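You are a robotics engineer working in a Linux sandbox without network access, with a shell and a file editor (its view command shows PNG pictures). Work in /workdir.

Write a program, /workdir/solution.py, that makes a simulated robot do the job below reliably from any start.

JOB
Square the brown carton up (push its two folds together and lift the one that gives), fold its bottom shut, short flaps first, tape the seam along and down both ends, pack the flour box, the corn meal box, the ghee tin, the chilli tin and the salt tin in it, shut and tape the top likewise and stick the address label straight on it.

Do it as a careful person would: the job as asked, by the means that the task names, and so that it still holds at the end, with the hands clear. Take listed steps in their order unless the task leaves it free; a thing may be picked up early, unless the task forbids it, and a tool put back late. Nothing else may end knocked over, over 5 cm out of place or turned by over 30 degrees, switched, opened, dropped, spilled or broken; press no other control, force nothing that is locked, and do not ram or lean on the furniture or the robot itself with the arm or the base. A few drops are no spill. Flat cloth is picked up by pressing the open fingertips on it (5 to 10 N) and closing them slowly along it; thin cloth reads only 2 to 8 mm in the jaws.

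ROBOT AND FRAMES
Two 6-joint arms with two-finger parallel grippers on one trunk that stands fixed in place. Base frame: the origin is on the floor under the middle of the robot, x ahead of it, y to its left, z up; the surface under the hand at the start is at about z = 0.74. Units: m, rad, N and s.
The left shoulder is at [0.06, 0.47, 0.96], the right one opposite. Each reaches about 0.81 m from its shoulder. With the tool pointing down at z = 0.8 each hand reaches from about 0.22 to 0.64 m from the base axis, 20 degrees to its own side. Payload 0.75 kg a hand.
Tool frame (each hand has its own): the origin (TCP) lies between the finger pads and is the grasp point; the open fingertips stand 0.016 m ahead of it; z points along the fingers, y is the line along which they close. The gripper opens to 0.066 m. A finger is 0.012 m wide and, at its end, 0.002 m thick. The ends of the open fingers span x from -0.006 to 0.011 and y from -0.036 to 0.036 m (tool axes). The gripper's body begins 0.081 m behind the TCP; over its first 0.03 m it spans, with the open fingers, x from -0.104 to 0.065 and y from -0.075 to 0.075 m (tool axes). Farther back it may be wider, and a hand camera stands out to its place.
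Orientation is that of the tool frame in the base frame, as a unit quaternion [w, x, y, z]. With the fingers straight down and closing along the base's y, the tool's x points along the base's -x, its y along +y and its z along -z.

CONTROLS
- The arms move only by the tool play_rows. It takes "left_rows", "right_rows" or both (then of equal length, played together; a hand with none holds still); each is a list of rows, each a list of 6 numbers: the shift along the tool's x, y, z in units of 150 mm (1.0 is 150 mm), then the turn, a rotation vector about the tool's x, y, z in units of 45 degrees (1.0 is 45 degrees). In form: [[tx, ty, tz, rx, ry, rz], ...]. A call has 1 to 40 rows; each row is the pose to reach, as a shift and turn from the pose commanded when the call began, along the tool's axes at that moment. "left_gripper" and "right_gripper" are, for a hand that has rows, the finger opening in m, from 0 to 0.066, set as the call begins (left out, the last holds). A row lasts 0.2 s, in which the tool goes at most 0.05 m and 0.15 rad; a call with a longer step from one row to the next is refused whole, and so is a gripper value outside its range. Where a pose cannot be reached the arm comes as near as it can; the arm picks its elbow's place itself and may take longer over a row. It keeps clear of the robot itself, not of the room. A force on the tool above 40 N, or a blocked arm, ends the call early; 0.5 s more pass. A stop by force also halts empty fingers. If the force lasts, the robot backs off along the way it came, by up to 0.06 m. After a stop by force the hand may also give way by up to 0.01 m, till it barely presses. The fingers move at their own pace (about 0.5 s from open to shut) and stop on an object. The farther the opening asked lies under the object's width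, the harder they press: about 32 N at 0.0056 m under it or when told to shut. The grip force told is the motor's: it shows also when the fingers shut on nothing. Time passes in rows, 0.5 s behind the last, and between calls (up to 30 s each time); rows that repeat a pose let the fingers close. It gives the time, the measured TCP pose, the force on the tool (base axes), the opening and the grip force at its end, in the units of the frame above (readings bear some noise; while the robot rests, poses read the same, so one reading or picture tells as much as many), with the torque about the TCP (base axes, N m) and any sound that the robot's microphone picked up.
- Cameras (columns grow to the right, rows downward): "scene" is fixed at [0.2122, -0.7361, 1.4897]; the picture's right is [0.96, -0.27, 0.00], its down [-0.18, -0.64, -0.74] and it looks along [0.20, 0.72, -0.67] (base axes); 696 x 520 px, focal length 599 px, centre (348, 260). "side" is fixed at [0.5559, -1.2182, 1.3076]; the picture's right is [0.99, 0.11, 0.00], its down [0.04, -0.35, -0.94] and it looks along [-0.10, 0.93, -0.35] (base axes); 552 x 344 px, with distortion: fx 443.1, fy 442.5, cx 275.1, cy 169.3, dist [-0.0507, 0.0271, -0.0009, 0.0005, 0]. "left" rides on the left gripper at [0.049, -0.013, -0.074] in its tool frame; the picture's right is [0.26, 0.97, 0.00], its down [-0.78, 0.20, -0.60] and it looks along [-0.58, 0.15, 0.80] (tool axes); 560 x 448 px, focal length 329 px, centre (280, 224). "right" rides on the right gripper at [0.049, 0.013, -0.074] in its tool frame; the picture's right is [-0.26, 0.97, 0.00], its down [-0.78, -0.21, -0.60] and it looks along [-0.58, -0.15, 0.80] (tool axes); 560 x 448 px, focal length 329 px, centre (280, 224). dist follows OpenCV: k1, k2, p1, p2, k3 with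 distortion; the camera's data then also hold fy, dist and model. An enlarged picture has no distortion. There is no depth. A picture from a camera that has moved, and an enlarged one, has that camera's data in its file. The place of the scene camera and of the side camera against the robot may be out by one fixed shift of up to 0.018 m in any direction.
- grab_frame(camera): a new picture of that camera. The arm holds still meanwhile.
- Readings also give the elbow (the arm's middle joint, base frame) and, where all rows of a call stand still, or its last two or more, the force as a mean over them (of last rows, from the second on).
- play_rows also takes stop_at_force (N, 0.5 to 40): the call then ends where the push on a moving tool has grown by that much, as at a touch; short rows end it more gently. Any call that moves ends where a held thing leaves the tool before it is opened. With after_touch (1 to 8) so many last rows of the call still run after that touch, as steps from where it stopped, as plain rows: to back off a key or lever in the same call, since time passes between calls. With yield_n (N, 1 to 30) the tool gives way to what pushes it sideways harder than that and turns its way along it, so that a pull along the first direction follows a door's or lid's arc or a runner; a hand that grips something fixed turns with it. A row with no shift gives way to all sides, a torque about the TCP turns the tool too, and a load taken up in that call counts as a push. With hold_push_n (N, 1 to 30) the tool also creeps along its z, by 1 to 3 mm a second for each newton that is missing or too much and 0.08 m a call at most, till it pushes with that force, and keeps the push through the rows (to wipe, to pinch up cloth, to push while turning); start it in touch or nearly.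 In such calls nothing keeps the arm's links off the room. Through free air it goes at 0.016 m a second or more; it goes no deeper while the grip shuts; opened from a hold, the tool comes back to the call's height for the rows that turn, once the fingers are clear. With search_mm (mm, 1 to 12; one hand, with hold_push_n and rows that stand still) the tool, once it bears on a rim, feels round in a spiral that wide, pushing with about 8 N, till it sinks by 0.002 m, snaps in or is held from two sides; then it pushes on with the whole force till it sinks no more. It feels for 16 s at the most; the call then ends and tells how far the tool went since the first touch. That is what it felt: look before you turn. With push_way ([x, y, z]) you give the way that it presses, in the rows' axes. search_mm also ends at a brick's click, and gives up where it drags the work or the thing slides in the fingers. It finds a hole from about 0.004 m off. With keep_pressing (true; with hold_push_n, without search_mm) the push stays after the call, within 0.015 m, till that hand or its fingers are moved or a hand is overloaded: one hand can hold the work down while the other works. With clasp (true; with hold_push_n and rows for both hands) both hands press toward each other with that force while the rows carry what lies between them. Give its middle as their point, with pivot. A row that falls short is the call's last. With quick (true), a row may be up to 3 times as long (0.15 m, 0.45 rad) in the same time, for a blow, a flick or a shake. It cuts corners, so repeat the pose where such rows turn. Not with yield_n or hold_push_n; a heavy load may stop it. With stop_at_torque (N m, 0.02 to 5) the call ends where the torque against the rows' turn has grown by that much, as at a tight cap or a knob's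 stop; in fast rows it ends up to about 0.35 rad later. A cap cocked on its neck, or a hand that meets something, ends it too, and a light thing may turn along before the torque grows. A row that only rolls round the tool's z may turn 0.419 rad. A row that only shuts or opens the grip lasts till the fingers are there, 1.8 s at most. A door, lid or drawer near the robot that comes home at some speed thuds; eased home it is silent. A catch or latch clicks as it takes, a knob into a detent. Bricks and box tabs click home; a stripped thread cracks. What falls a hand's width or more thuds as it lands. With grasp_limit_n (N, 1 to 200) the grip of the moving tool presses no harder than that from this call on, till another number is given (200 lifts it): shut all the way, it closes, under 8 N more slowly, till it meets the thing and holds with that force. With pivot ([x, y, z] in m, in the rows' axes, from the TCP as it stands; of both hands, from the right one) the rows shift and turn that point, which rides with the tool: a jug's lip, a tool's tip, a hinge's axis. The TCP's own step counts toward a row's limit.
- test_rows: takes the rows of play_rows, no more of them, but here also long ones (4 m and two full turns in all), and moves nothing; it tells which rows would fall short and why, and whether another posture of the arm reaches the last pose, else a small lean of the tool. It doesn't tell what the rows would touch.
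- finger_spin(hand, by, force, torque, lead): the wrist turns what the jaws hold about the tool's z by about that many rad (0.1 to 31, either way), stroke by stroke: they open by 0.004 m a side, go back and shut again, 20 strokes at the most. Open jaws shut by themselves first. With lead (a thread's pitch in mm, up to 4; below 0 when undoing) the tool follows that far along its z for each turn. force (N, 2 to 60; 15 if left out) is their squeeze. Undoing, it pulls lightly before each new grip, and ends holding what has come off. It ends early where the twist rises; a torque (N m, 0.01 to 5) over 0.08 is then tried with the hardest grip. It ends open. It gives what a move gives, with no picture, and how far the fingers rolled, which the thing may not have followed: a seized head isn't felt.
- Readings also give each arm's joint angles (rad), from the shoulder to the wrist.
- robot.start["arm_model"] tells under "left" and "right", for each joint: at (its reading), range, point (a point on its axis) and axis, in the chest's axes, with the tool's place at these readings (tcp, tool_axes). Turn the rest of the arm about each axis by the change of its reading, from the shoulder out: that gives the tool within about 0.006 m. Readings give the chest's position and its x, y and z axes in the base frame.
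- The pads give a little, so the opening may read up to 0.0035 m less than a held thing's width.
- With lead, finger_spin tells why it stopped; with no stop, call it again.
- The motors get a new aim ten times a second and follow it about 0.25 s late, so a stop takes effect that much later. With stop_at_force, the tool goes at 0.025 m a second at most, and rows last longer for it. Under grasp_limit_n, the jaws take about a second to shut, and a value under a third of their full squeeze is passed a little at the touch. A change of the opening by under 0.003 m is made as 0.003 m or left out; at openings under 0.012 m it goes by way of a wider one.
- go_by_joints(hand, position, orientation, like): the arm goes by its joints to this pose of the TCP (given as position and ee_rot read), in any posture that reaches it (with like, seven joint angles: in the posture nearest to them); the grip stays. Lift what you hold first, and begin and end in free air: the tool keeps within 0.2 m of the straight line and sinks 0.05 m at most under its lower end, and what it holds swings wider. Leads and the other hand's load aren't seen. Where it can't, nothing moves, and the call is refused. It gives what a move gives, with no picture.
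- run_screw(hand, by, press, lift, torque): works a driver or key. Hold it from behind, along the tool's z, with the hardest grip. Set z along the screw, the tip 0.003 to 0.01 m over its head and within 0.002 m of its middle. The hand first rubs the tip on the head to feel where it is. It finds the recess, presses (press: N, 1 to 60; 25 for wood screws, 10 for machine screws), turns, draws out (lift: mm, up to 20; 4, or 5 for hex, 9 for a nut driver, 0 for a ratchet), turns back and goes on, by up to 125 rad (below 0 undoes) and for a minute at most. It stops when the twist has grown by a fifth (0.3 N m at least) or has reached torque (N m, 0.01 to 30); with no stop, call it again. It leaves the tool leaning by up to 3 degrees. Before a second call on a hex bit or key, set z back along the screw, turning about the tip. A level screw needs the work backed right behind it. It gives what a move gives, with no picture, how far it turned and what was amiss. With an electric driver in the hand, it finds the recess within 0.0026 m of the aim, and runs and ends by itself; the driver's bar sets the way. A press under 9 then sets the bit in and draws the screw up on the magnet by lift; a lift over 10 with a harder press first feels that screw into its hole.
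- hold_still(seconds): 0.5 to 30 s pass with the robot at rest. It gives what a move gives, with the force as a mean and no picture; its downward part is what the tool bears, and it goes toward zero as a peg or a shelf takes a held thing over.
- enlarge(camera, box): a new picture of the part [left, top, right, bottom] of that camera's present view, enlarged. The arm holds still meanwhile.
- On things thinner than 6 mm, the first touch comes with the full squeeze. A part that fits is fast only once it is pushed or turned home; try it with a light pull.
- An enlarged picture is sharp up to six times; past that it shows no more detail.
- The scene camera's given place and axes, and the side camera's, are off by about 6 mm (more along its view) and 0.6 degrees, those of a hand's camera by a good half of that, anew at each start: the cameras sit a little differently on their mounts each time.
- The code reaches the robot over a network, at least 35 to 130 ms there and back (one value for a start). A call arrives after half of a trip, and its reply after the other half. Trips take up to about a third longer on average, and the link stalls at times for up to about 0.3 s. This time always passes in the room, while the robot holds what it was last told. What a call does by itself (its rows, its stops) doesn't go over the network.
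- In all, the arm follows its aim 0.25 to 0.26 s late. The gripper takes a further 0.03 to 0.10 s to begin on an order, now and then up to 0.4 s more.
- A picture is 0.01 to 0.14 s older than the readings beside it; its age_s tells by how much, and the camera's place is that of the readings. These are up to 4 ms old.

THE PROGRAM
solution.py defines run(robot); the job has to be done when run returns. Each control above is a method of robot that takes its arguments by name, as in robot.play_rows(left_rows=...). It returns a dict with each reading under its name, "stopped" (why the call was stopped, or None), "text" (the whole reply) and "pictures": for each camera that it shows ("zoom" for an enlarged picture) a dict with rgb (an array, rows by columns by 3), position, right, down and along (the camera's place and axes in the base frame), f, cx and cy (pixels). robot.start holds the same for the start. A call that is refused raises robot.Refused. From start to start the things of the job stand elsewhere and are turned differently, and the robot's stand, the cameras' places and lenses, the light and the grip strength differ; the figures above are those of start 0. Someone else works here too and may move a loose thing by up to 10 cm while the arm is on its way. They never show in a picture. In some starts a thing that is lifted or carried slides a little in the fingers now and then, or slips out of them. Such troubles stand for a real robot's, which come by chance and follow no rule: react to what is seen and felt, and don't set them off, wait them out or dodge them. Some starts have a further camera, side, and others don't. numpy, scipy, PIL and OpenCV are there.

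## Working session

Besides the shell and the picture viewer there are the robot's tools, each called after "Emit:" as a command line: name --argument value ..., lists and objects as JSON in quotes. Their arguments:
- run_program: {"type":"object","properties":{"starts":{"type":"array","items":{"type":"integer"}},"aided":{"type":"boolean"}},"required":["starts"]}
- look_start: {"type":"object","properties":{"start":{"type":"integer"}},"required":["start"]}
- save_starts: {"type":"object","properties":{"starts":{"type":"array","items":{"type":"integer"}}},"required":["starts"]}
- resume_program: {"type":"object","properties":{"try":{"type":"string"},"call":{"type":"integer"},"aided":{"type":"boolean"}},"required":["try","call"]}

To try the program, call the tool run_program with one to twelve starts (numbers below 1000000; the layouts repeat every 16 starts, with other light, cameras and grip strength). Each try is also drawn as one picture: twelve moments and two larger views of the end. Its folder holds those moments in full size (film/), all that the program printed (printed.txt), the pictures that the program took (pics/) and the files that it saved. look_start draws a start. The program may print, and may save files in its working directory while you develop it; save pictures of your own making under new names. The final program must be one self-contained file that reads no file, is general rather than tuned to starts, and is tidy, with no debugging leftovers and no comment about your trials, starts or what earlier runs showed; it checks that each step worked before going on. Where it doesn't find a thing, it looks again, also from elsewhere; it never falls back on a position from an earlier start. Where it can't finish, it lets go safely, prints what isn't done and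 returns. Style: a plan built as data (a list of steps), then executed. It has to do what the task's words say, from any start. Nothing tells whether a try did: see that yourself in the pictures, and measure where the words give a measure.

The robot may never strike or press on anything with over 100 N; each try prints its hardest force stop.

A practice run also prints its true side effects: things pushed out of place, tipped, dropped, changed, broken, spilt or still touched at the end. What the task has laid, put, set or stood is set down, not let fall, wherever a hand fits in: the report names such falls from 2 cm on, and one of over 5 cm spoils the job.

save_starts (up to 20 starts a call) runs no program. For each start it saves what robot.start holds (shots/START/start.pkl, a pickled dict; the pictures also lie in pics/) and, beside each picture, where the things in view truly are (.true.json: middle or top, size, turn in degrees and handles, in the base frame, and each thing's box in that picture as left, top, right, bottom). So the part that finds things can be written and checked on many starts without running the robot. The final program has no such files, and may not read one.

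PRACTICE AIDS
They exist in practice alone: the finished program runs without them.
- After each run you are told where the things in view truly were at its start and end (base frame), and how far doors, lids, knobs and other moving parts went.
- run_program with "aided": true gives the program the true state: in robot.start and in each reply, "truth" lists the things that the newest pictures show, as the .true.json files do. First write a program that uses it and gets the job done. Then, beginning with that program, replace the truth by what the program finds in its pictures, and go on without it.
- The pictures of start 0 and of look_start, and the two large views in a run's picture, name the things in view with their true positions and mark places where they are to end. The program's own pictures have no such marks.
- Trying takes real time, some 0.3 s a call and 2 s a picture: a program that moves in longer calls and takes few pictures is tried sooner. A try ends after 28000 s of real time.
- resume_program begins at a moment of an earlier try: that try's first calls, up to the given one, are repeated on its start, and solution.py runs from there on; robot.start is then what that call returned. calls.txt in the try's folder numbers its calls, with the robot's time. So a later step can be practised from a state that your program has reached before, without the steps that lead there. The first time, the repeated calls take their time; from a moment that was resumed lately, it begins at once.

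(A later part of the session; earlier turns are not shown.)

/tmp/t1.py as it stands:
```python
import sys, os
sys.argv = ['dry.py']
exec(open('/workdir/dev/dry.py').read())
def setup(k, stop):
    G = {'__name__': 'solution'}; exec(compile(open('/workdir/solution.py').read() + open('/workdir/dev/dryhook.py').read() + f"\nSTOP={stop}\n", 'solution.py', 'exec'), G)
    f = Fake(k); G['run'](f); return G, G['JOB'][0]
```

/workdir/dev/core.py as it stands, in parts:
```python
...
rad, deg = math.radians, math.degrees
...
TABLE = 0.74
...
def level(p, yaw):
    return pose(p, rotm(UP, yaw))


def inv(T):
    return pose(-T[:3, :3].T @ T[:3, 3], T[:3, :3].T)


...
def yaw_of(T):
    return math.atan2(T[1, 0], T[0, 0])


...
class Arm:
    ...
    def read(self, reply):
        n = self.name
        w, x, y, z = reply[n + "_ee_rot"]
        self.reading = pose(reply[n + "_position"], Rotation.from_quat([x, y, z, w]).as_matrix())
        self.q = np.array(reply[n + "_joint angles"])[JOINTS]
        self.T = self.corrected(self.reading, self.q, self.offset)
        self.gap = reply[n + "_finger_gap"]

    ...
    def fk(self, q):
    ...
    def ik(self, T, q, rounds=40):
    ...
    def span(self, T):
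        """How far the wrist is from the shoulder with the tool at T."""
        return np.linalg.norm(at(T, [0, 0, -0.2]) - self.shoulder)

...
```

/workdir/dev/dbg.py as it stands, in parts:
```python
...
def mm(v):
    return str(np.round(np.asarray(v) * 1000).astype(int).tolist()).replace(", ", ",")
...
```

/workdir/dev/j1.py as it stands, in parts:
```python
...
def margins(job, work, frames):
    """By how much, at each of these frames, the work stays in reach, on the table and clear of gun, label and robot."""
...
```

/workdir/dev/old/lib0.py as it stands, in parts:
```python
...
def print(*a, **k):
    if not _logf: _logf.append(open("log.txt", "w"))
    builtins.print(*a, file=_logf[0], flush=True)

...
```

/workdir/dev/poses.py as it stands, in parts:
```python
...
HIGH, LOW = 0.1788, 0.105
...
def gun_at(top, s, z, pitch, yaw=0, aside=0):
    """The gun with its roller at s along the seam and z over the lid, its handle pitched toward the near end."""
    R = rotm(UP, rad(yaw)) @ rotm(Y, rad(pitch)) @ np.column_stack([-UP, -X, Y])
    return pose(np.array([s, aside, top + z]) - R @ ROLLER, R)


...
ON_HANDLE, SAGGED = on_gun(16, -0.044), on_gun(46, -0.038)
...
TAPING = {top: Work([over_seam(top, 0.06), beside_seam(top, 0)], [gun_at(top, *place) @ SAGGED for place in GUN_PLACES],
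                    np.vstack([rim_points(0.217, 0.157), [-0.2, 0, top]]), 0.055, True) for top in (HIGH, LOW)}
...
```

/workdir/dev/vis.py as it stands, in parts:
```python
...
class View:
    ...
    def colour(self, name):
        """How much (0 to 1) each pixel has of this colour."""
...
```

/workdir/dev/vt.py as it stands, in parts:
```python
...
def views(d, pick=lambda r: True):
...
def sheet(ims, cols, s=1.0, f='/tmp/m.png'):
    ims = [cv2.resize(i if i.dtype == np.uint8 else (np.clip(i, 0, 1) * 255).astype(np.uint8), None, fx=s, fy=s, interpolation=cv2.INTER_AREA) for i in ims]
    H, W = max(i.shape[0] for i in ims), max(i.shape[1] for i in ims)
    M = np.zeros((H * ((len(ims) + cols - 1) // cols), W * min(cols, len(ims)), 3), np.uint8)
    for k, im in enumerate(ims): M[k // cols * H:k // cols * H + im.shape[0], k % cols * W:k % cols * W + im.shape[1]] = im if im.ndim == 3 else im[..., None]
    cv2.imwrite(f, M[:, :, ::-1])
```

```bash
cd /workdir/dev; ./b; cat > /tmp/a4.py <<'E'
exec(open('/tmp/t1.py').read())
G, job = setup(2, 2)
globals().update(G); R = job.R; np.set_printoptions(precision=3, suppress=True, linewidth=200)
def J(q):
    F, points, lines = R.fk(q); return np.vstack([np.cross(lines, F[:3, 3] - points).T, lines.T])
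q = np.array([0.932, 0.387, 1.018, -0.014, 0.927, -0.187])
B = level([0.338,0.048,TABLE], rad(153.3))
print(R.span(R.fk(q)[0]), J(q).T @ [12.9,17.1,3.5,-0.01,0.21,0])
for f in ([9,19,-11],[-12,-24,-1],[-1,-2,-10],[1,19,-14],[-4,-26,5]): print(f, (J(q).T @ np.r_[B[:3,:3] @ f,0,0,0])[:3])
tf = np.array([1.0, 2.5, 2.5])
def phantom(T):
    q = R.ik(T, [0.932, 0.387, 1.018, -0.014, 0.927, -0.187])[0]; A = np.linalg.inv(J(q).T)[:3]
    return R.span(T), q[2], q[4], max(np.linalg.norm(A[:, :3] @ (tf * s)) for s in itertools.product((-1, 1), repeat=3))
for k in (2, 8, 11, 14):
    G2, j = setup(k, 2)
    for name, top in (("bottom", HIGH), ("top", LOW)):
        S = j.sites[name]; print(k, name, mm(S[:2, 3]), round(deg(yaw_of(S))))
        for p in [(-0.14, -0.055, -4), (-0.1, 0.016, 11), (0.1, 0.016, 11), (0.122, -0.01, 45), (0.122, -0.01, 58, 13), (0.122, -0.05, 58, 13)]:
            print('   ', p, np.array(phantom(S @ gun_at(top, *p) @ SAGGED)).round(2), end='')
        print()
E
python3 /tmp/a4.py
```

```text
0.5553316320570939 [-0.051  1.582 -3.299  0.135 -3.324  0.117]
[9, 19, -11] [3.366 3.313 6.635]
[-12, -24, -1] [-4.63   4.905 -1.827]
[-1, -2, -10] [-0.386  6.448  4.217]
[1, 19, -14] [-1.431  5.369  7.835]
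[-4, -26, 5] [ 0.381  1.351 -4.524]
2 bottom [330,40] 160
    (-0.14, -0.055, -4) [ 0.58  0.83  1.06 40.07]    (-0.1, 0.016, 11) [ 0.56  0.94  0.99 34.1 ]    (0.1, 0.016, 11) [ 0.55  1.09  0.98 29.04]    (0.122, -0.01, 45) [ 0.56  1.01  1.2  31.46]    (0.122, -0.01, 58, 13) [ 0.5   1.39  1.04 22.63]    (0.122, -0.05, 58, 13) [ 0.49  1.45  1.01 21.73]
2 top [350,60] 155
    (-0.14, -0.055, -4) [ 0.56  1.    0.83 31.9 ]    (-0.1, 0.016, 11) [ 0.54  1.1   0.77 28.58]    (0.1, 0.016, 11) [ 0.54  1.12  0.84 27.99]    (0.122, -0.01, 45) [ 0.58  0.79  1.21 42.14]    (0.122, -0.01, 58, 13) [ 0.53  1.19  1.05 26.35]    (0.122, -0.05, 58, 13) [ 0.53  1.22  1.03 25.65]
8 bottom [355,10] 155
    (-0.14, -0.055, -4) [ 0.56  0.98  1.   32.61]    (-0.1, 0.016, 11) [ 0.55  1.06  0.95 30.03]    (0.1, 0.016, 11) [ 0.54  1.15  0.97 27.39]    (0.122, -0.01, 45) [ 0.55  1.03  1.22 30.77]    (0.122, -0.01, 58, 13) [ 0.5   1.39  1.08 22.55]    (0.122, -0.05, 58, 13) [ 0.49  1.45  1.05 21.66]
8 top [375,40] 150
    (-0.14, -0.055, -4) [ 0.55  1.09  0.77 28.83]    (-0.1, 0.016, 11) [ 0.54  1.16  0.75 27.2 ]    (0.1, 0.016, 11) [ 0.54  1.12  0.86 28.13]    (0.122, -0.01, 45) [ 0.59  0.7   1.26 50.02]    (0.122, -0.01, 58, 13) [ 0.54  1.12  1.09 28.1 ]    (0.122, -0.05, 58, 13) [ 0.54  1.15  1.07 27.26]
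11 bottom [400,-40] 155
    (-0.14, -0.055, -4) [ 0.57  0.87  1.1  37.74]    (-0.1, 0.016, 11) [ 0.55  1.07  0.97 29.63]    (0.1, 0.016, 11) [ 0.51  1.32  0.88 23.82]    (0.122, -0.01, 45) [ 0.5   1.37  1.08 22.92]    (0.122, -0.01, 58, 13) [ 0.45  1.68  0.98 19.21]    (0.122, -0.05, 58, 13) [ 0.43  1.74  0.96 18.72]
11 top [410,20] 145
    (-0.14, -0.055, -4) [ 0.54  1.11  0.76 28.39]    (-0.1, 0.016, 11) [ 0.54  1.15  0.76 27.35]    (0.1, 0.016, 11) [ 0.55  1.08  0.88 29.24]    (0.122, -0.01, 45) [ 0.6   0.56  1.31 68.62]    (0.122, -0.01, 58, 13) [ 0.55  1.04  1.11 30.37]    (0.122, -0.05, 58, 13) [ 0.55  1.08  1.09 29.29]
14 bottom [373,10] 155
    (-0.14, -0.055, -4) [ 0.57  0.85  1.05 38.5 ]    (-0.1, 0.016, 11) [ 0.56  0.97  0.98 33.04]    (0.1, 0.016, 11) [ 0.54  1.12  0.97 28.25]    (0.122, -0.01, 45) [ 0.55  1.05  1.19 30.3 ]    (0.122, -0.01, 58, 13) [ 0.5   1.41  1.04 22.27]    (0.122, -0.05, 58, 13) [ 0.49  1.47  1.01 21.41]
14 top [393,40] 150
    (-0.14, -0.055, -4) [ 0.56  0.98  0.83 32.62]    (-0.1, 0.016, 11) [ 0.55  1.08  0.78 29.38]    (0.1, 0.016, 11) [ 0.55  1.08  0.86 29.16]    (0.122, -0.01, 45) [ 0.59  0.71  1.23 48.97]    (0.122, -0.01, 58, 13) [ 0.54  1.14  1.06 27.63]    (0.122, -0.05, 58, 13) [ 0.54  1.17  1.04 26.83]
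```

```bash
cd /workdir/dev; cat j4.py; cat > /tmp/a5.py <<'E'
exec(open('/tmp/t1.py').read())
for k in (0, 2, 4, 6, 9, 11, 12, 14):
    G, j = setup(k, 2); globals().update(G)
    for name, top in (("bottom", HIGH), ("top", LOW)):
        S = j.sites[name]; W = TAPING[top]
        print(k, name, mm(S[:2, 3]), round(deg(yaw_of(S))), 'L', mm([j.L.span(S @ T) for T in W.left]), 'R', mm([j.R.span(S @ T) for T in W.right]), mm(margins(j, W, [S])[2:, 0]))
E
python3 /tmp/a5.py
```

```text
# ---------------------------------------------------------------- turning over and packing

def turn_over(job):
    """Tip the box onto its far end between both hands, then take it by a flap and stand it on its bottom."""
    B, goal = job.box, job.sites["packing"]
    way = [B @ on_end(angle, height) for angle, height in ((0, 0.1), (0, 0.125), (20, 0.15), (45, 0.16), (70, 0.15), (90, 0.125), (90, 0.1086))]
    if not clasp(job, at_wall, way, 0.042):
        raise Trouble("the box could not be tipped over")
    shape = placed(carton([math.pi / 2] * 4, [0] * 4, 0, rotm(Y, -math.pi / 2)))
    measure(job, shape, values_of(shifted(B, -0.0275 * B[:3, 0])), [0.03, 0.03, 0.15], 0.2)
    E = shifted(job.box, 0.0275 * job.box[:3, 0]) @ on_end(90, 0.1086)
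    log("   on end off by", mm(E[:3, 3] - way[-1][:3, 3]), round(deg(yaw_of(job.box) - yaw_of(B)), 1)); state()  #D
    job.park(job.L)
    if not carry_by_flap(job, job.R, ON_SHORT_FLAP, [E] + tumbling(E, goal @ OVERTURNED, 0.0894)):
        raise Trouble("the box could not be stood on its bottom")
    job.upright = True
    measure_box(job, goal, 0, 0)


def shift_full_box(job, name, work):
    """Slide the upright box, between both hands, to the site of this name unless it is near enough."""
    goal = job.sites[name]
    for _ in range(3):
        B = job.box
        if abs(wrap(yaw_of(B) - yaw_of(goal))) < rad(9) and (suits(job, work, B) or apart(B, goal)[0] < 0.008):
            return
        held = clasp(job, at_full_box, [blend(B, goal, s) for s in np.linspace(0, 1, 5)], 0.066)
        measure_box(job, goal if held else B, job.flaps[:2].mean(), job.flaps[2:].mean())
    if margins(job, work, [job.box]).min() < -0.015:
        raise Trouble("the box could not be brought to a good place")


def splay(job, kind):
    """Bend a pair of the top's flaps outward, so that they leave room for the hand."""
    B, arms = job.box, job.arms
    place = lambda arm, angle, off=0.004: B @ inside_flap(kind, arm.side, angle, off)
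    normal = lambda arm, angle: B[:3, :3] @ slant(90 + min(angle, -22), outward(kind, arm.side))
    for arm in arms:
        job.ready(arm, [shifted(place(arm, 0, 0.028), 0.07 * UP)] + [place(arm, a) for a in (0, -45, -102)])
    job.move({arm: place(arm, 0, 0.028) for arm in arms}, grips={arm: 0.05 * (kind == "long") for arm in arms})
    job.settle(*arms)
    follow(job, arms, [(-angle, more) for angle, more in FOLDING + [(102, 0)]], place, normal)
    job.move({arm: [place(arm, -80), place(arm, -50, 0.015), shifted(place(arm, -40, 0.02), 0.1 * UP)] for arm in arms}, step=0.02)
    job.move({}, grips={arm: 0.066 for arm in arms})
    state("off")  #D


def open_wide(job):
    shift_full_box(job, "packing", PACKING)
    if job.flaps[:2].max() > -35:
        splay(job, "long")
        measure_box(job, job.box, -53, job.flaps[2:].mean())
    if job.flaps[2:].max() > -35:
        splay(job, "short")
        measure_box(job, job.box, -53, -53)


def pack(job):
    """Stand the tins in the far half of the box, and lay the two boxes, one on the other, in its near half."""
    R, B = job.R, job.box
    job.ready(R, [R.gaze(np.array([max(B[0, 3] - 0.08, 0.25), B[1, 3] - 0.33, TABLE + 0.4]), B[:3, 3] + 0.08 * UP)])
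    box = watch_box(job, job.view(R))
    boxes = sorted(GOODS[:2], key=lambda name: np.linalg.norm(job.spots[name][:3, 3] - job.L.shoulder))
    for name, (slot, lean) in zip([*GOODS[2:], *boxes], SLOTS):
        transfer(job, name, lambda F: box() @ slot, lean, 0.2)
        check_spot(job, name)  #D
        if shows(name, job.view(job.L), job.spots[name]):
            job.packed.add(name)
    measure_box(job, job.box, -53, -53)


SHUTTING_TOP = [(-50, 0), (-36, 1), (-22, 1), (-8, 1), (4, 0), (16, 0), (28, 0), (40, 0), (52, 0), (64, 0), (77, 0), (90, 0)]


def come_behind(job, arms, kind, gap):
    """Bring hands to the outside of splayed top flaps. Returns where they are to be, by angle."""
    B = job.box
    place = lambda arm, angle, off=0.005: B @ top_flap(kind, arm.side, angle, off)
    for arm in arms:
        job.ready(arm, [above(arm, place(arm, -56, 0.025), 0.1)] + [place(arm, a) for a in (-56, 0, 45, 95)])
    job.move({arm: place(arm, -56, 0.025) for arm in arms}, grips={arm: gap for arm in arms}, rest=1)
    job.settle(*arms)
    return place


def leave_flaps(job, place):
    job.move({arm: [place(arm, 70), place(arm, 40, 0.02), shifted(place(arm, 30, 0.03), 0.1 * UP)] for arm in job.arms}, step=0.02)
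    job.move({}, grips={arm: 0.066 for arm in job.arms})
    state("off")  #D


def fold_top_short(job):
    push = inward(job.box, "short")
    place = come_behind(job, job.arms, "short", 0)
    force = follow(job, job.arms, SHUTTING_TOP + [(97, 0)], place, push)
    follow(job, [job.R], [(110, 0), (125, 0)], place, push, force)
    job.wait(10)
    leave_flaps(job, place)
    measure_box(job, job.box, -53, 60)


def hold_short_flaps(job):
    """Press both short flaps down with the left hand. Returns its way off them."""
    L, B = job.L, job.box
    press = lambda s, z: B @ presser(yaw_of(B), s, z)
    job.ready(L, [press(-0.046, 0.12), press(-0.046, 0.04), press(-0.046, -0.02)])
    job.move({L: press(-0.046, 0.052)}, grips={L: 0})
    job.settle(L)
    for s, z, force in ((-0.046, 0.025, 2), (-0.046, 0.01, 5), (-0.048, -0.004, 7), (-0.05, -0.01, 9)):
        job.move({L: press(s, z)}, pushes={L: -force * UP}, step=0.01)
    brief("presser", "L")  #D
    return [shifted(press(-0.05, 0.02), -0.005 * B[:3, 1]), shifted(press(-0.05, 0.12), -0.04 * B[:3, 1])]


def fold_top_long(job):
    """Hold the short flaps down while the right long flap comes over them, then fold the left one."""
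    L, R, B = job.L, job.R, job.box
    push = inward(B, "long")
    job.ready(R, [B @ shifted(top_flap("long", -1, -56, 0.025), 0.1 * UP)])
    way_off = hold_short_flaps(job) if job.flaps[:2].max() < 0 else [L.aim]
    place = come_behind(job, [R], "long", 0.04)
    force = follow(job, [R], SHUTTING_TOP[:5] + [(14, 0), (24, 0), (33, 0), (42, 0)], place, push)
    job.move({L: way_off}, step=0.015)
    follow(job, [R], SHUTTING_TOP[8:], place, push, force)
    job.move({}, pushes={R: -12 * UP})
    come_behind(job, [L], "long", 0.04)
    follow(job, [L], SHUTTING_TOP + [(90, 0)], place, push)
    job.wait(10)
    leave_flaps(job, place)
    measure_box(job, B, 45, 90)
0 bottom [375,-20] 155 L [541,513,517,455,550] R [567,572,545,523,508,473,377,228,263] [46,50,84,29,40]
0 top [385,40] 150 L [465,497] R [558,561,544,566,560,549] [100,60,82,63,107]
2 bottom [330,40] 160 L [481,426,431,365,459] R [582,588,564,553,538,506,402,254,280] [61,100,27,-2,2]
2 top [350,60] 155 L [437,439] R [562,565,545,561,553,540] [82,120,14,43,15]
4 bottom [375,-20] 155 L [541,513,517,455,550] R [567,572,545,523,508,473,377,228,263] [29,40,94,29,15]
4 top [385,40] 150 L [465,497] R [558,561,544,566,560,549] [78,50,92,63,57]
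6 bottom [355,10] 155 L [509,480,483,426,520] R [566,572,551,548,535,505,388,241,263] [98,80,82,9,19]
6 top [385,40] 150 L [465,497] R [558,561,544,567,560,549] [133,110,60,63,44]
9 bottom [375,-20] 155 L [541,513,517,455,550] R [567,572,545,523,508,473,377,228,263] [62,50,84,29,40]
9 top [385,40] 150 L [465,497] R [558,561,544,566,560,549] [117,60,82,63,99]
11 bottom [400,-40] 155 L [568,545,548,486,581] R [578,582,549,509,490,451,379,230,277] [7,10,124,54,25]
11 top [410,20] 145 L [490,547] R [548,552,539,573,569,560] [41,20,131,63,39]
12 bottom [363,0] 155 L [520,492,496,437,531] R [567,573,550,539,526,494,385,237,264] [93,80,67,17,40]
12 top [383,40] 150 L [464,496] R [556,560,543,566,560,549] [127,100,55,63,137]
14 bottom [373,10] 155 L [516,495,498,443,536] R [580,585,561,549,534,502,398,250,277] [3,0,134,27,40]
14 top [393,40] 150 L [469,505] R [564,567,548,567,560,548] [25,20,122,63,39]
```

```bash
cd /workdir/dev; cat > /tmp/a6.py <<'E'
exec(open('/workdir/dev/vt.py').read())
V = views('/workdir/runs/102_start2', lambda r: r['step']==8 and r['arm']=='left')
ims=[]
for v in V[1:5]:
    ims += [v.rgb, v.colour('orange'), np.clip(v.warm/1.6,0,1), v.colour('brown')*(1-v.colour('orange'))*(1-0.5*v.hidden)]
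sheet(ims,4,0.8)
E
python3 /tmp/a6.py
```

```text
(no output)
```

View /tmp/m.png

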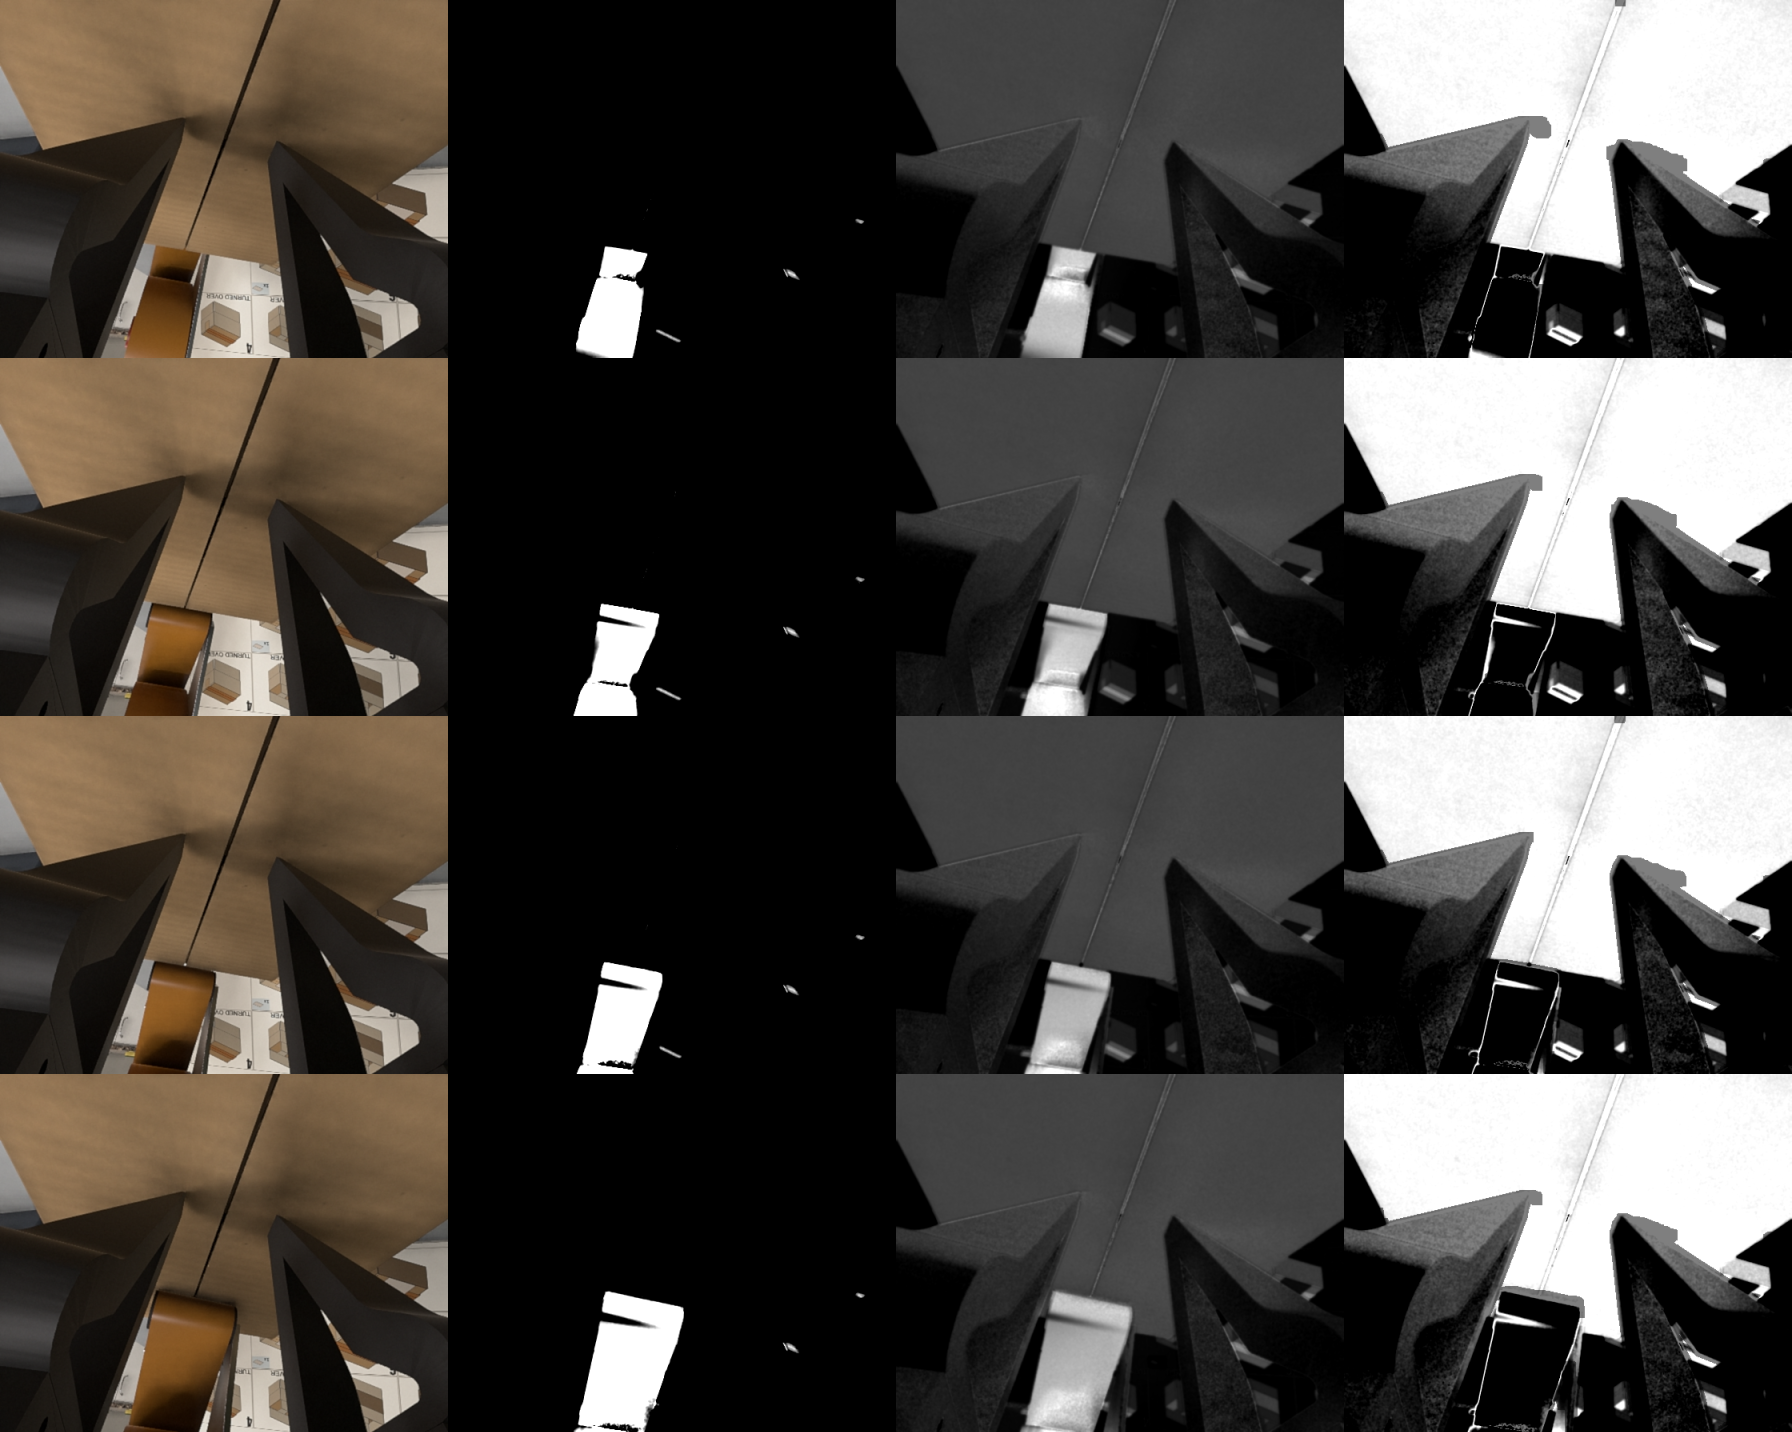

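```bash
cd /workdir/dev; wc -l *.py; cat core.py
```

```text
    41 c1.py
   412 core.py
   139 dbg.py
    39 dry.py
    23 dryhook.py
     4 ed.py
   218 j0.py
   212 j1.py
   266 j2.py
   146 j3.py
   132 j4.py
    60 j5.py
    31 mont.py
    14 off.py
    17 p1.py
    62 plan.py
   178 poses.py
    17 recal.py
    22 topv.py
    28 ut.py
    11 v1.py
    17 v2.py
     8 v3.py
    17 v4.py
     7 v5.py
     3 v6.py
   304 vis.py
    38 vt.py
  2466 total
import collections
import contextlib
import copy
import itertools
import math

import cv2
import numpy as np
from scipy.ndimage import map_coordinates
from scipy.spatial.transform import Rotation

rad, deg = math.radians, math.degrees
X, Y, UP = np.eye(3)
TABLE = 0.74
TIP = 0.016


class Trouble(Exception):
    """A step did not work and cannot be mended."""


# ---------------------------------------------------------------- geometry

def unit(v):
    v = np.asarray(v, float)
    return v / np.linalg.norm(v)


def heading(angle):
    return np.array([math.cos(angle), math.sin(angle), 0.0])


def wrap(angle, period=2 * math.pi):
    return (angle + period / 2) % period - period / 2


def rotm(axis, angle):
    x, y, z = unit(axis)
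    K = np.array([[0, -z, y], [z, 0, -x], [-y, x, 0]])
    return np.eye(3) + math.sin(angle) * K + (1 - math.cos(angle)) * K @ K


def rotvec(R):
    return Rotation.from_matrix(R).as_rotvec()


def pose(p, R=None):
    T = np.eye(4)
    T[:3, 3] = p
    if R is not None:
        T[:3, :3] = R
    return T


def level(p, yaw):
    return pose(p, rotm(UP, yaw))


def inv(T):
    return pose(-T[:3, :3].T @ T[:3, 3], T[:3, :3].T)


def at(T, p):
    return np.asarray(p, float) @ T[:3, :3].T + T[:3, 3]


def axes(z, y=None, x=None):
    """The rotation with this z axis whose y (or x) axis lies nearest to the one given."""
    z = unit(z)
    if y is not None:
        y = unit(np.asarray(y, float) - z * np.dot(y, z))
        return np.column_stack([np.cross(y, z), y, z])
    x = unit(np.asarray(x, float) - z * np.dot(x, z))
    return np.column_stack([x, np.cross(z, x), z])


def slant(degrees, toward):
    """The direction that leans so far from straight down toward a level one."""
    return -UP * math.cos(rad(degrees)) + np.asarray(toward) * math.sin(rad(degrees))


def tip(p, R):
    """The tool pose whose fingertips stand at p."""
    return pose(np.asarray(p, float) - TIP * R[:, 2], R)


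def shifted(T, d):
    return pose(T[:3, 3] + np.asarray(d, float), T[:3, :3])


def backed(T, d):
    return shifted(T, -d * T[:3, 2])


def swung(T, point, axis, angle):
    R = rotm(axis, angle)
    return pose(point + R @ (T[:3, 3] - point), R @ T[:3, :3])


def blend(A, B, s):
    turn = Rotation.from_rotvec(s * rotvec(A[:3, :3].T @ B[:3, :3])).as_matrix()
    return pose(A[:3, 3] + s * (B[:3, 3] - A[:3, 3]), A[:3, :3] @ turn)


def carried(T, A, B):
    """T, shifted and turned on the spot as much as it takes from A to B."""
    return pose(T[:3, 3] + B[:3, 3] - A[:3, 3], B[:3, :3] @ A[:3, :3].T @ T[:3, :3])


def twist(v):
    return pose(v[3:], Rotation.from_rotvec(v[:3]).as_matrix())


def yaw_of(T):
    return math.atan2(T[1, 0], T[0, 0])


def apart(A, B):
    return np.linalg.norm(A[:3, 3] - B[:3, 3]), np.linalg.norm(rotvec(A[:3, :3].T @ B[:3, :3]))


def camera_pose(picture):
    return pose(picture["position"], np.column_stack([picture[k] for k in ("right", "down", "along")]))


# ---------------------------------------------------------------- the arms

REACH, FULL_REACH = 0.585, 0.599
JOINTS = [0, 1, 3, 4, 5, 6]
STIFFNESS = np.array([65.0, 300, 300, 30, 80, 13])
HAND = np.array([[0, 0.036, TIP], [0, -0.036, TIP], [0, 0.075, -0.078], [0, -0.075, -0.078], [0.066, 0, -0.075],
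                 [-0.11, 0, -0.10], [-0.11, 0, -0.145], [0.04, 0, -0.2], [-0.04, 0, -0.2]])


class Arm:
    """One arm: its kinematics, its readings, where it is meant to be (aim) and what it was told (cmd)."""

    def __init__(self, name, start):
        model, chest = start["arm_model"][name], np.array(start["chest position"])
        self.name = name
        self.side = 1 if name == "left" else -1
        self.zero = np.array(model["at"])[JOINTS]
        self.limits = np.array(model["range"])[JOINTS]
        self.points = np.array(model["point"])[JOINTS] + chest
        self.axes = np.array([unit(model["axis"][i]) for i in JOINTS])
        R = np.array(model["tool_axes"]).T
        self.home = pose(np.array(model["tcp"]) + chest, axes(R[:, 2], y=R[:, 1]))
        self.shoulder = self.points[1]
        self.offset, self.lens = np.zeros(6), np.zeros(6)
        self.park = pose([0.33, 0.33 * self.side, 1.03], axes(-UP, y=Y))
        self.hold(None)
        self.read(start)
        self.rebase()
        self.mount = inv(self.reading) @ camera_pose(start["pictures"][name])

    def read(self, reply):
        n = self.name
        w, x, y, z = reply[n + "_ee_rot"]
        self.reading = pose(reply[n + "_position"], Rotation.from_quat([x, y, z, w]).as_matrix())
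        self.q = np.array(reply[n + "_joint angles"])[JOINTS]
        self.T = self.corrected(self.reading, self.q, self.offset)
        self.gap = reply[n + "_finger_gap"]

    def corrected(self, T, q, offset):
        """Where the tool is when it reads T at the joint readings q, if these are out by offset."""
        return carried(T, self.fk(q - self.offset)[0], self.fk(q - self.offset + offset)[0])

    def calibrate(self, offset, lens):
        """Take over by how much the joints' readings and the place of the hand's camera are out."""
        self.aim = carried(self.aim, self.fk(self.q_aim)[0], self.fk(self.q_aim - self.offset + offset)[0])
        self.offset, self.lens = offset, lens
        self.T = self.corrected(self.reading, self.q, offset)

    def hold(self, weight, middle=(0, 0, 0), contact=(0, 0, TIP)):
        """Note what the hand carries: its weight (N), its middle and the point that it pushes with (tool frame)."""
        self.burden, self.contact = (weight or 0.0, np.array(middle, float)), np.array(contact, float)

    def rebase(self):
        """Begin anew from where the arm is, as the robot does after a stop."""
        self.aim, self.cmd = self.T, self.reading
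        self.q_aim = self.ik(self.T, self.q)[0]
        self.slack, self.push, self.trim = np.zeros(6), np.zeros(3), np.zeros(3)

    @property
    def tips(self):
        return at(self.T, [0, 0, TIP])

    @property
    def lag(self):
        """How far the fingertips are short of their aim."""
        return at(self.aim, [0, 0, TIP]) - self.tips

    def fk(self, q):
        R, t = np.eye(3), np.zeros(3)
        points, lines = np.empty((6, 3)), np.empty((6, 3))
        for i in range(6):
            points[i], lines[i] = R @ self.points[i] + t, R @ self.axes[i]
            R = R @ rotm(self.axes[i], q[i] + self.offset[i] - self.zero[i])
            t = points[i] - R @ self.points[i]
        return pose(t, R) @ self.home, points, lines

    def ik(self, T, q, rounds=40):
        q = np.array(q, float)
        for _ in range(rounds):
            F, points, lines = self.fk(q)
            e = np.r_[T[:3, 3] - F[:3, 3], 0.2 * rotvec(T[:3, :3] @ F[:3, :3].T)]
            if np.linalg.norm(e) < 1e-4:
                break
            J = np.vstack([np.cross(lines, F[:3, 3] - points).T, 0.2 * lines.T])
            d = J.T @ np.linalg.solve(J @ J.T + 1e-4 * np.eye(6), e)
            q = np.clip(q + d * min(1, 0.4 / np.abs(d).max()), self.limits[:, 0], self.limits[:, 1])
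        return q, np.linalg.norm(e)

    def postures(self, T):
        """The joint angles, elbow up, that reach T."""
        found = []
        for roll in (-2.2, -0.7, 0.7, 2.2):
            for bend in (-1.0, 1.0):
                for spin in (-1.6, 1.6):
                    q, miss = self.ik(T, [0.6, 0.3, 1.5, roll, bend, spin], 25)
                    if miss < 3e-4 and all(np.abs(q - other).max() > 0.1 for other in found):
                        found.append(q)
        return found

    def room(self, q, poses):
        """How far (rad) the joints stay from their limits and from a stretched wrist along poses; -1 if out of reach."""
        least, T = 1.0, self.fk(q)[0]
        for goal in poses:
            d, a = apart(T, goal)
            n = max(1, math.ceil(max(d / 0.04, a / 0.15)))
            for i in range(n):
                nxt, miss = self.ik(blend(T, goal, (i + 1) / n), q, 12)
                if miss > 3e-4 or np.abs(nxt - q).max() > 0.7:
                    return -1.0
                q = nxt
                least = min(least, (q - self.limits[:, 0]).min(), (self.limits[:, 1] - q).min(), abs(q[4]))
            T = goal
        return least

    def route(self, q_goal):
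        """Joint angles by which the wrist turns evenly to q_goal while no part of the hand sinks on the way."""
        ends = self.aim, self.fk(q_goal)[0]
        lowest = [at(T, HAND)[:, 2].min() for T in ends]
        n = math.ceil(max(apart(*ends)[0] / 0.035, np.abs(q_goal - self.q_aim).max() / 0.1, 1))
        way = []
        for s in np.arange(1, n) / n:
            q = self.q_aim + s * (q_goal - self.q_aim)
            for _ in range(8):
                F, points, lines = self.fk(q)
                e = blend(*ends, s)[:3, 3] - F[:3, 3]
                e[2] = lowest[0] + s * (lowest[1] - lowest[0]) - at(F, HAND)[:, 2].min()
                J = np.cross(lines[:3], F[:3, 3] - points[:3]).T
                q[:3] += np.clip(J.T @ np.linalg.solve(J @ J.T + 2e-3 * np.eye(3), e), -0.2, 0.2)
                q[2] = np.clip(q[2], 0.6, 2.8)
            way.append(q)
        return way + [q_goal]

    def span(self, T):
        """How far the wrist is from the shoulder with the tool at T."""
        return np.linalg.norm(at(T, [0, 0, -0.2]) - self.shoulder)

    def drawn_in(self, T, reach=FULL_REACH):
        """T, shifted level toward the shoulder as far as it takes to bring the wrist within reach."""
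        d = at(T, [0, 0, -0.2]) - self.shoulder
        beyond = np.linalg.norm(d[:2]) - math.sqrt(max(reach ** 2 - d[2] ** 2, 0))
        return shifted(T, -beyond * unit(d * [1, 1, 0])) if beyond > 0 else T

    def gaze(self, eye, target, down=-UP):
        """The tool pose that puts the hand's camera at eye, with target in its picture above the fingers."""
        return pose(eye, axes(np.asarray(target) - eye, y=down) @ rotm(X, -0.2)) @ inv(self.mount)

    def give(self, way):
        """How far (m) the fingertips yield along way for each newton along it."""
        F, points, lines = self.fk(self.q_aim)
        return float(((np.cross(lines, at(F, self.contact) - points) @ way) ** 2 / STIFFNESS).sum())

    def advance(self, T, push):
        """Aim at T with this push at the fingertips; returns the pose to command, which leads by the joints' give."""
        q, _ = self.ik(shifted(T, self.trim), self.q_aim)
        F, points, lines = self.fk(q)
        lever = np.cross(lines[1], points[4] - points[1])[2]
        low = np.array([-0.003, min(0.068 * lever, -0.008), -0.016, -0.003, -0.004, -0.004])
        high = np.array([0.003, 0.010 * lever, 0.0, 0.003, 0.004, 0.004])
        give = np.cross(lines, at(F, self.contact) - points) / STIFFNESS[:, None]
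        sag = np.cross(lines, at(F, self.burden[1]) - points)[:, 2] * self.burden[0] / STIFFNESS
        self.slack = np.clip(self.slack + 3 * (q - self.q_aim) + 4 * give @ (push - self.push), low, high)
        self.aim, self.q_aim, self.push = T, q, push
        return carried(shifted(T, self.trim), F, self.fk(q - self.offset + self.slack + sag + give @ push)[0])


class Bot:
    """Moves both arms through absolute poses."""

    def __init__(self, robot):
        self.robot = robot
        self.last, self.sounds = robot.start, ""
        self.L, self.R = Arm("left", robot.start), Arm("right", robot.start)
        self.arms = (self.L, self.R)

    def took(self, reply):
        self.last = reply
        self.sounds += str(reply.get("heard") or "") + " "
        for arm in self.arms:
            arm.read(reply)
        return reply

    def listen(self):
        """What has been heard since the last time."""
        sounds, self.sounds = self.sounds, ""
        return sounds

    def tell(self, arm, T, q):
        """Command the pose T outright, in the posture q."""
        x, y, z, w = Rotation.from_matrix(T[:3, :3]).as_quat()
        like = np.insert(q, 2, 0.0).tolist()
        try:
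            self.took(self.robot.go_by_joints(hand=arm.name, position=T[:3, 3].tolist(), orientation=[w, x, y, z], like=like))
        except self.robot.Refused:
            log("      REFUSED", sys.exc_info()[1])  #D
            return False
        arm.cmd = T
        return not self.last["stopped"]

    def anchor(self, arm):
        """Make the arm's command the one that keeps it where it is, after it has fallen short."""
        log("      ANCHOR", arm.name, mm(arm.lag))  #D
        slack = arm.slack
        arm.rebase()
        arm.slack = slack
        arm.cmd = arm.advance(arm.aim, arm.push)
        self.tell(arm, arm.cmd, arm.q)

    def change_posture(self, arm, q_goal):
        """Go to q_goal by rows, but by the joints where the wrist passes through its stretched position."""
        log("      route", arm.name, arm.q_aim.round(2), q_goal.round(2)) if VERBOSE else 0  #D
        way, side = arm.route(q_goal), np.sign(arm.q_aim[4])
        before = [q for q in way if q[4] * side > 0.25 or q_goal[4] * side > 0]
        after = [q for q in way[len(before):] if q[4] * side < -0.25] or way[len(before):][-1:]
        if before and self.move({arm: [arm.fk(q)[0] for q in before]}, step=0.04, turn=0.14):
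            return
        if after:
            arm.q_aim = after[0]
            if not self.tell(arm, arm.advance(arm.fk(after[0])[0], arm.push), after[0]):
                return self.anchor(arm)
            self.move({arm: [arm.fk(q)[0] for q in after]}, step=0.04, turn=0.14)

    def ready(self, arm, poses):
        """Take the arm through free air to the first of poses, in a posture from which it can follow the others."""
        arm.trim, poses = np.zeros(3), [arm.drawn_in(T) for T in poses]
        for attempt in range(3):
            if attempt and arm.tips[2] < TABLE + 0.2:
                self.move({arm: shifted(arm.aim, 0.06 * UP)})
            if arm.room(arm.q_aim, poses) > 0.15:
                self.move({arm: poses[0]}, step=0.04, turn=0.13)
            else:
                scored = [(min(arm.room(q, poses), 0.3) - 0.03 * np.abs(q - arm.q).sum(), tuple(q)) for q in arm.postures(poses[0])]
                if not scored or max(scored)[0] < -0.5:
                    break
                self.change_posture(arm, np.array(max(scored)[1]))
            if apart(arm.T, arm.aim)[0] > 0.025:
                self.anchor(arm)
            arm.q_aim = arm.ik(arm.aim, arm.q)[0]
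            if apart(arm.aim, poses[0])[0] < 0.001 and arm.room(arm.q_aim, poses) > 0:
                return
        raise Trouble(f"the {arm.name} arm cannot reach its work")

    def settle(self, *arms):
        """Make up, in the moves that follow, for how far these hands rest from their aims in free air."""
        for arm in arms:
            arm.trim = np.clip(arm.trim + arm.lag, -0.02, 0.02)

    def move(self, ways, grips=None, pushes=None, step=0.03, turn=0.11, rest=0, **options):
        """Take each arm in ways through its poses, together. Returns why it was stopped, or None."""
        grips, pushes = grips or {}, pushes or {}
        ways = {arm: [arm.drawn_in(T) for T in np.reshape(w, (-1, 4, 4))] for arm, w in ways.items()}
        for arm in list(grips) + list(pushes):
            ways.setdefault(arm, [arm.aim])
        legs = max(len(w) for w in ways.values())
        ways = {arm: [arm.aim] + w + [w[-1]] * (legs - len(w)) for arm, w in ways.items()}
        aims = {arm: [] for arm in ways}
        for i in range(legs):
            spans = [apart(w[i], w[i + 1]) for w in ways.values()]
            n = max(1, *(math.ceil(max(d / step, a / turn)) for d, a in spans))
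            for arm, w in ways.items():
                aims[arm] += [blend(w[i], w[i + 1], (j + 1) / n) for j in range(n)]
        cmds = {}
        for arm, poses in aims.items():
            first, last = arm.push, np.asarray(pushes.get(arm, np.zeros(3)), float)
            cmds[arm] = [arm.cmd] + [arm.advance(T, first + (last - first) * (j + 1) / len(poses)) for j, T in enumerate(poses)]
        rows = {arm: [] for arm in ways}
        for i in range(len(next(iter(aims.values())))):
            spans = [apart(c[i], c[i + 1]) for c in cmds.values()]
            n = max(1, *(math.ceil(max(d / min(0.048, step + 0.008), a / 0.145)) for d, a in spans))
            for arm, c in cmds.items():
                rows[arm] += [blend(c[i], c[i + 1], (j + 1) / n) for j in range(n)]
        for arm in rows:
            rows[arm] += rows[arm][-1:] * rest
        for i in range(0, len(next(iter(rows.values()))), 40):
            call = dict(options)
            for arm, poses in rows.items():
                steps = [inv(arm.cmd) @ T for T in poses[i:i + 40]]
                call[arm.name + "_rows"] = [np.r_[D[:3, 3] / 0.15, rotvec(D[:3, :3]) / (math.pi / 4)].tolist() for D in steps]
                arm.cmd = poses[i:i + 40][-1]
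                if i == 0 and arm in grips:
                    call[arm.name + "_gripper"] = float(grips[arm])
            stopped = self.took(self.robot.play_rows(**call))["stopped"]
            if stopped or "out of reach" in self.last["text"]:
                for arm in rows:
                    (Arm.rebase if stopped else self.anchor)(arm)
                return stopped or "out of reach"
        return None
```

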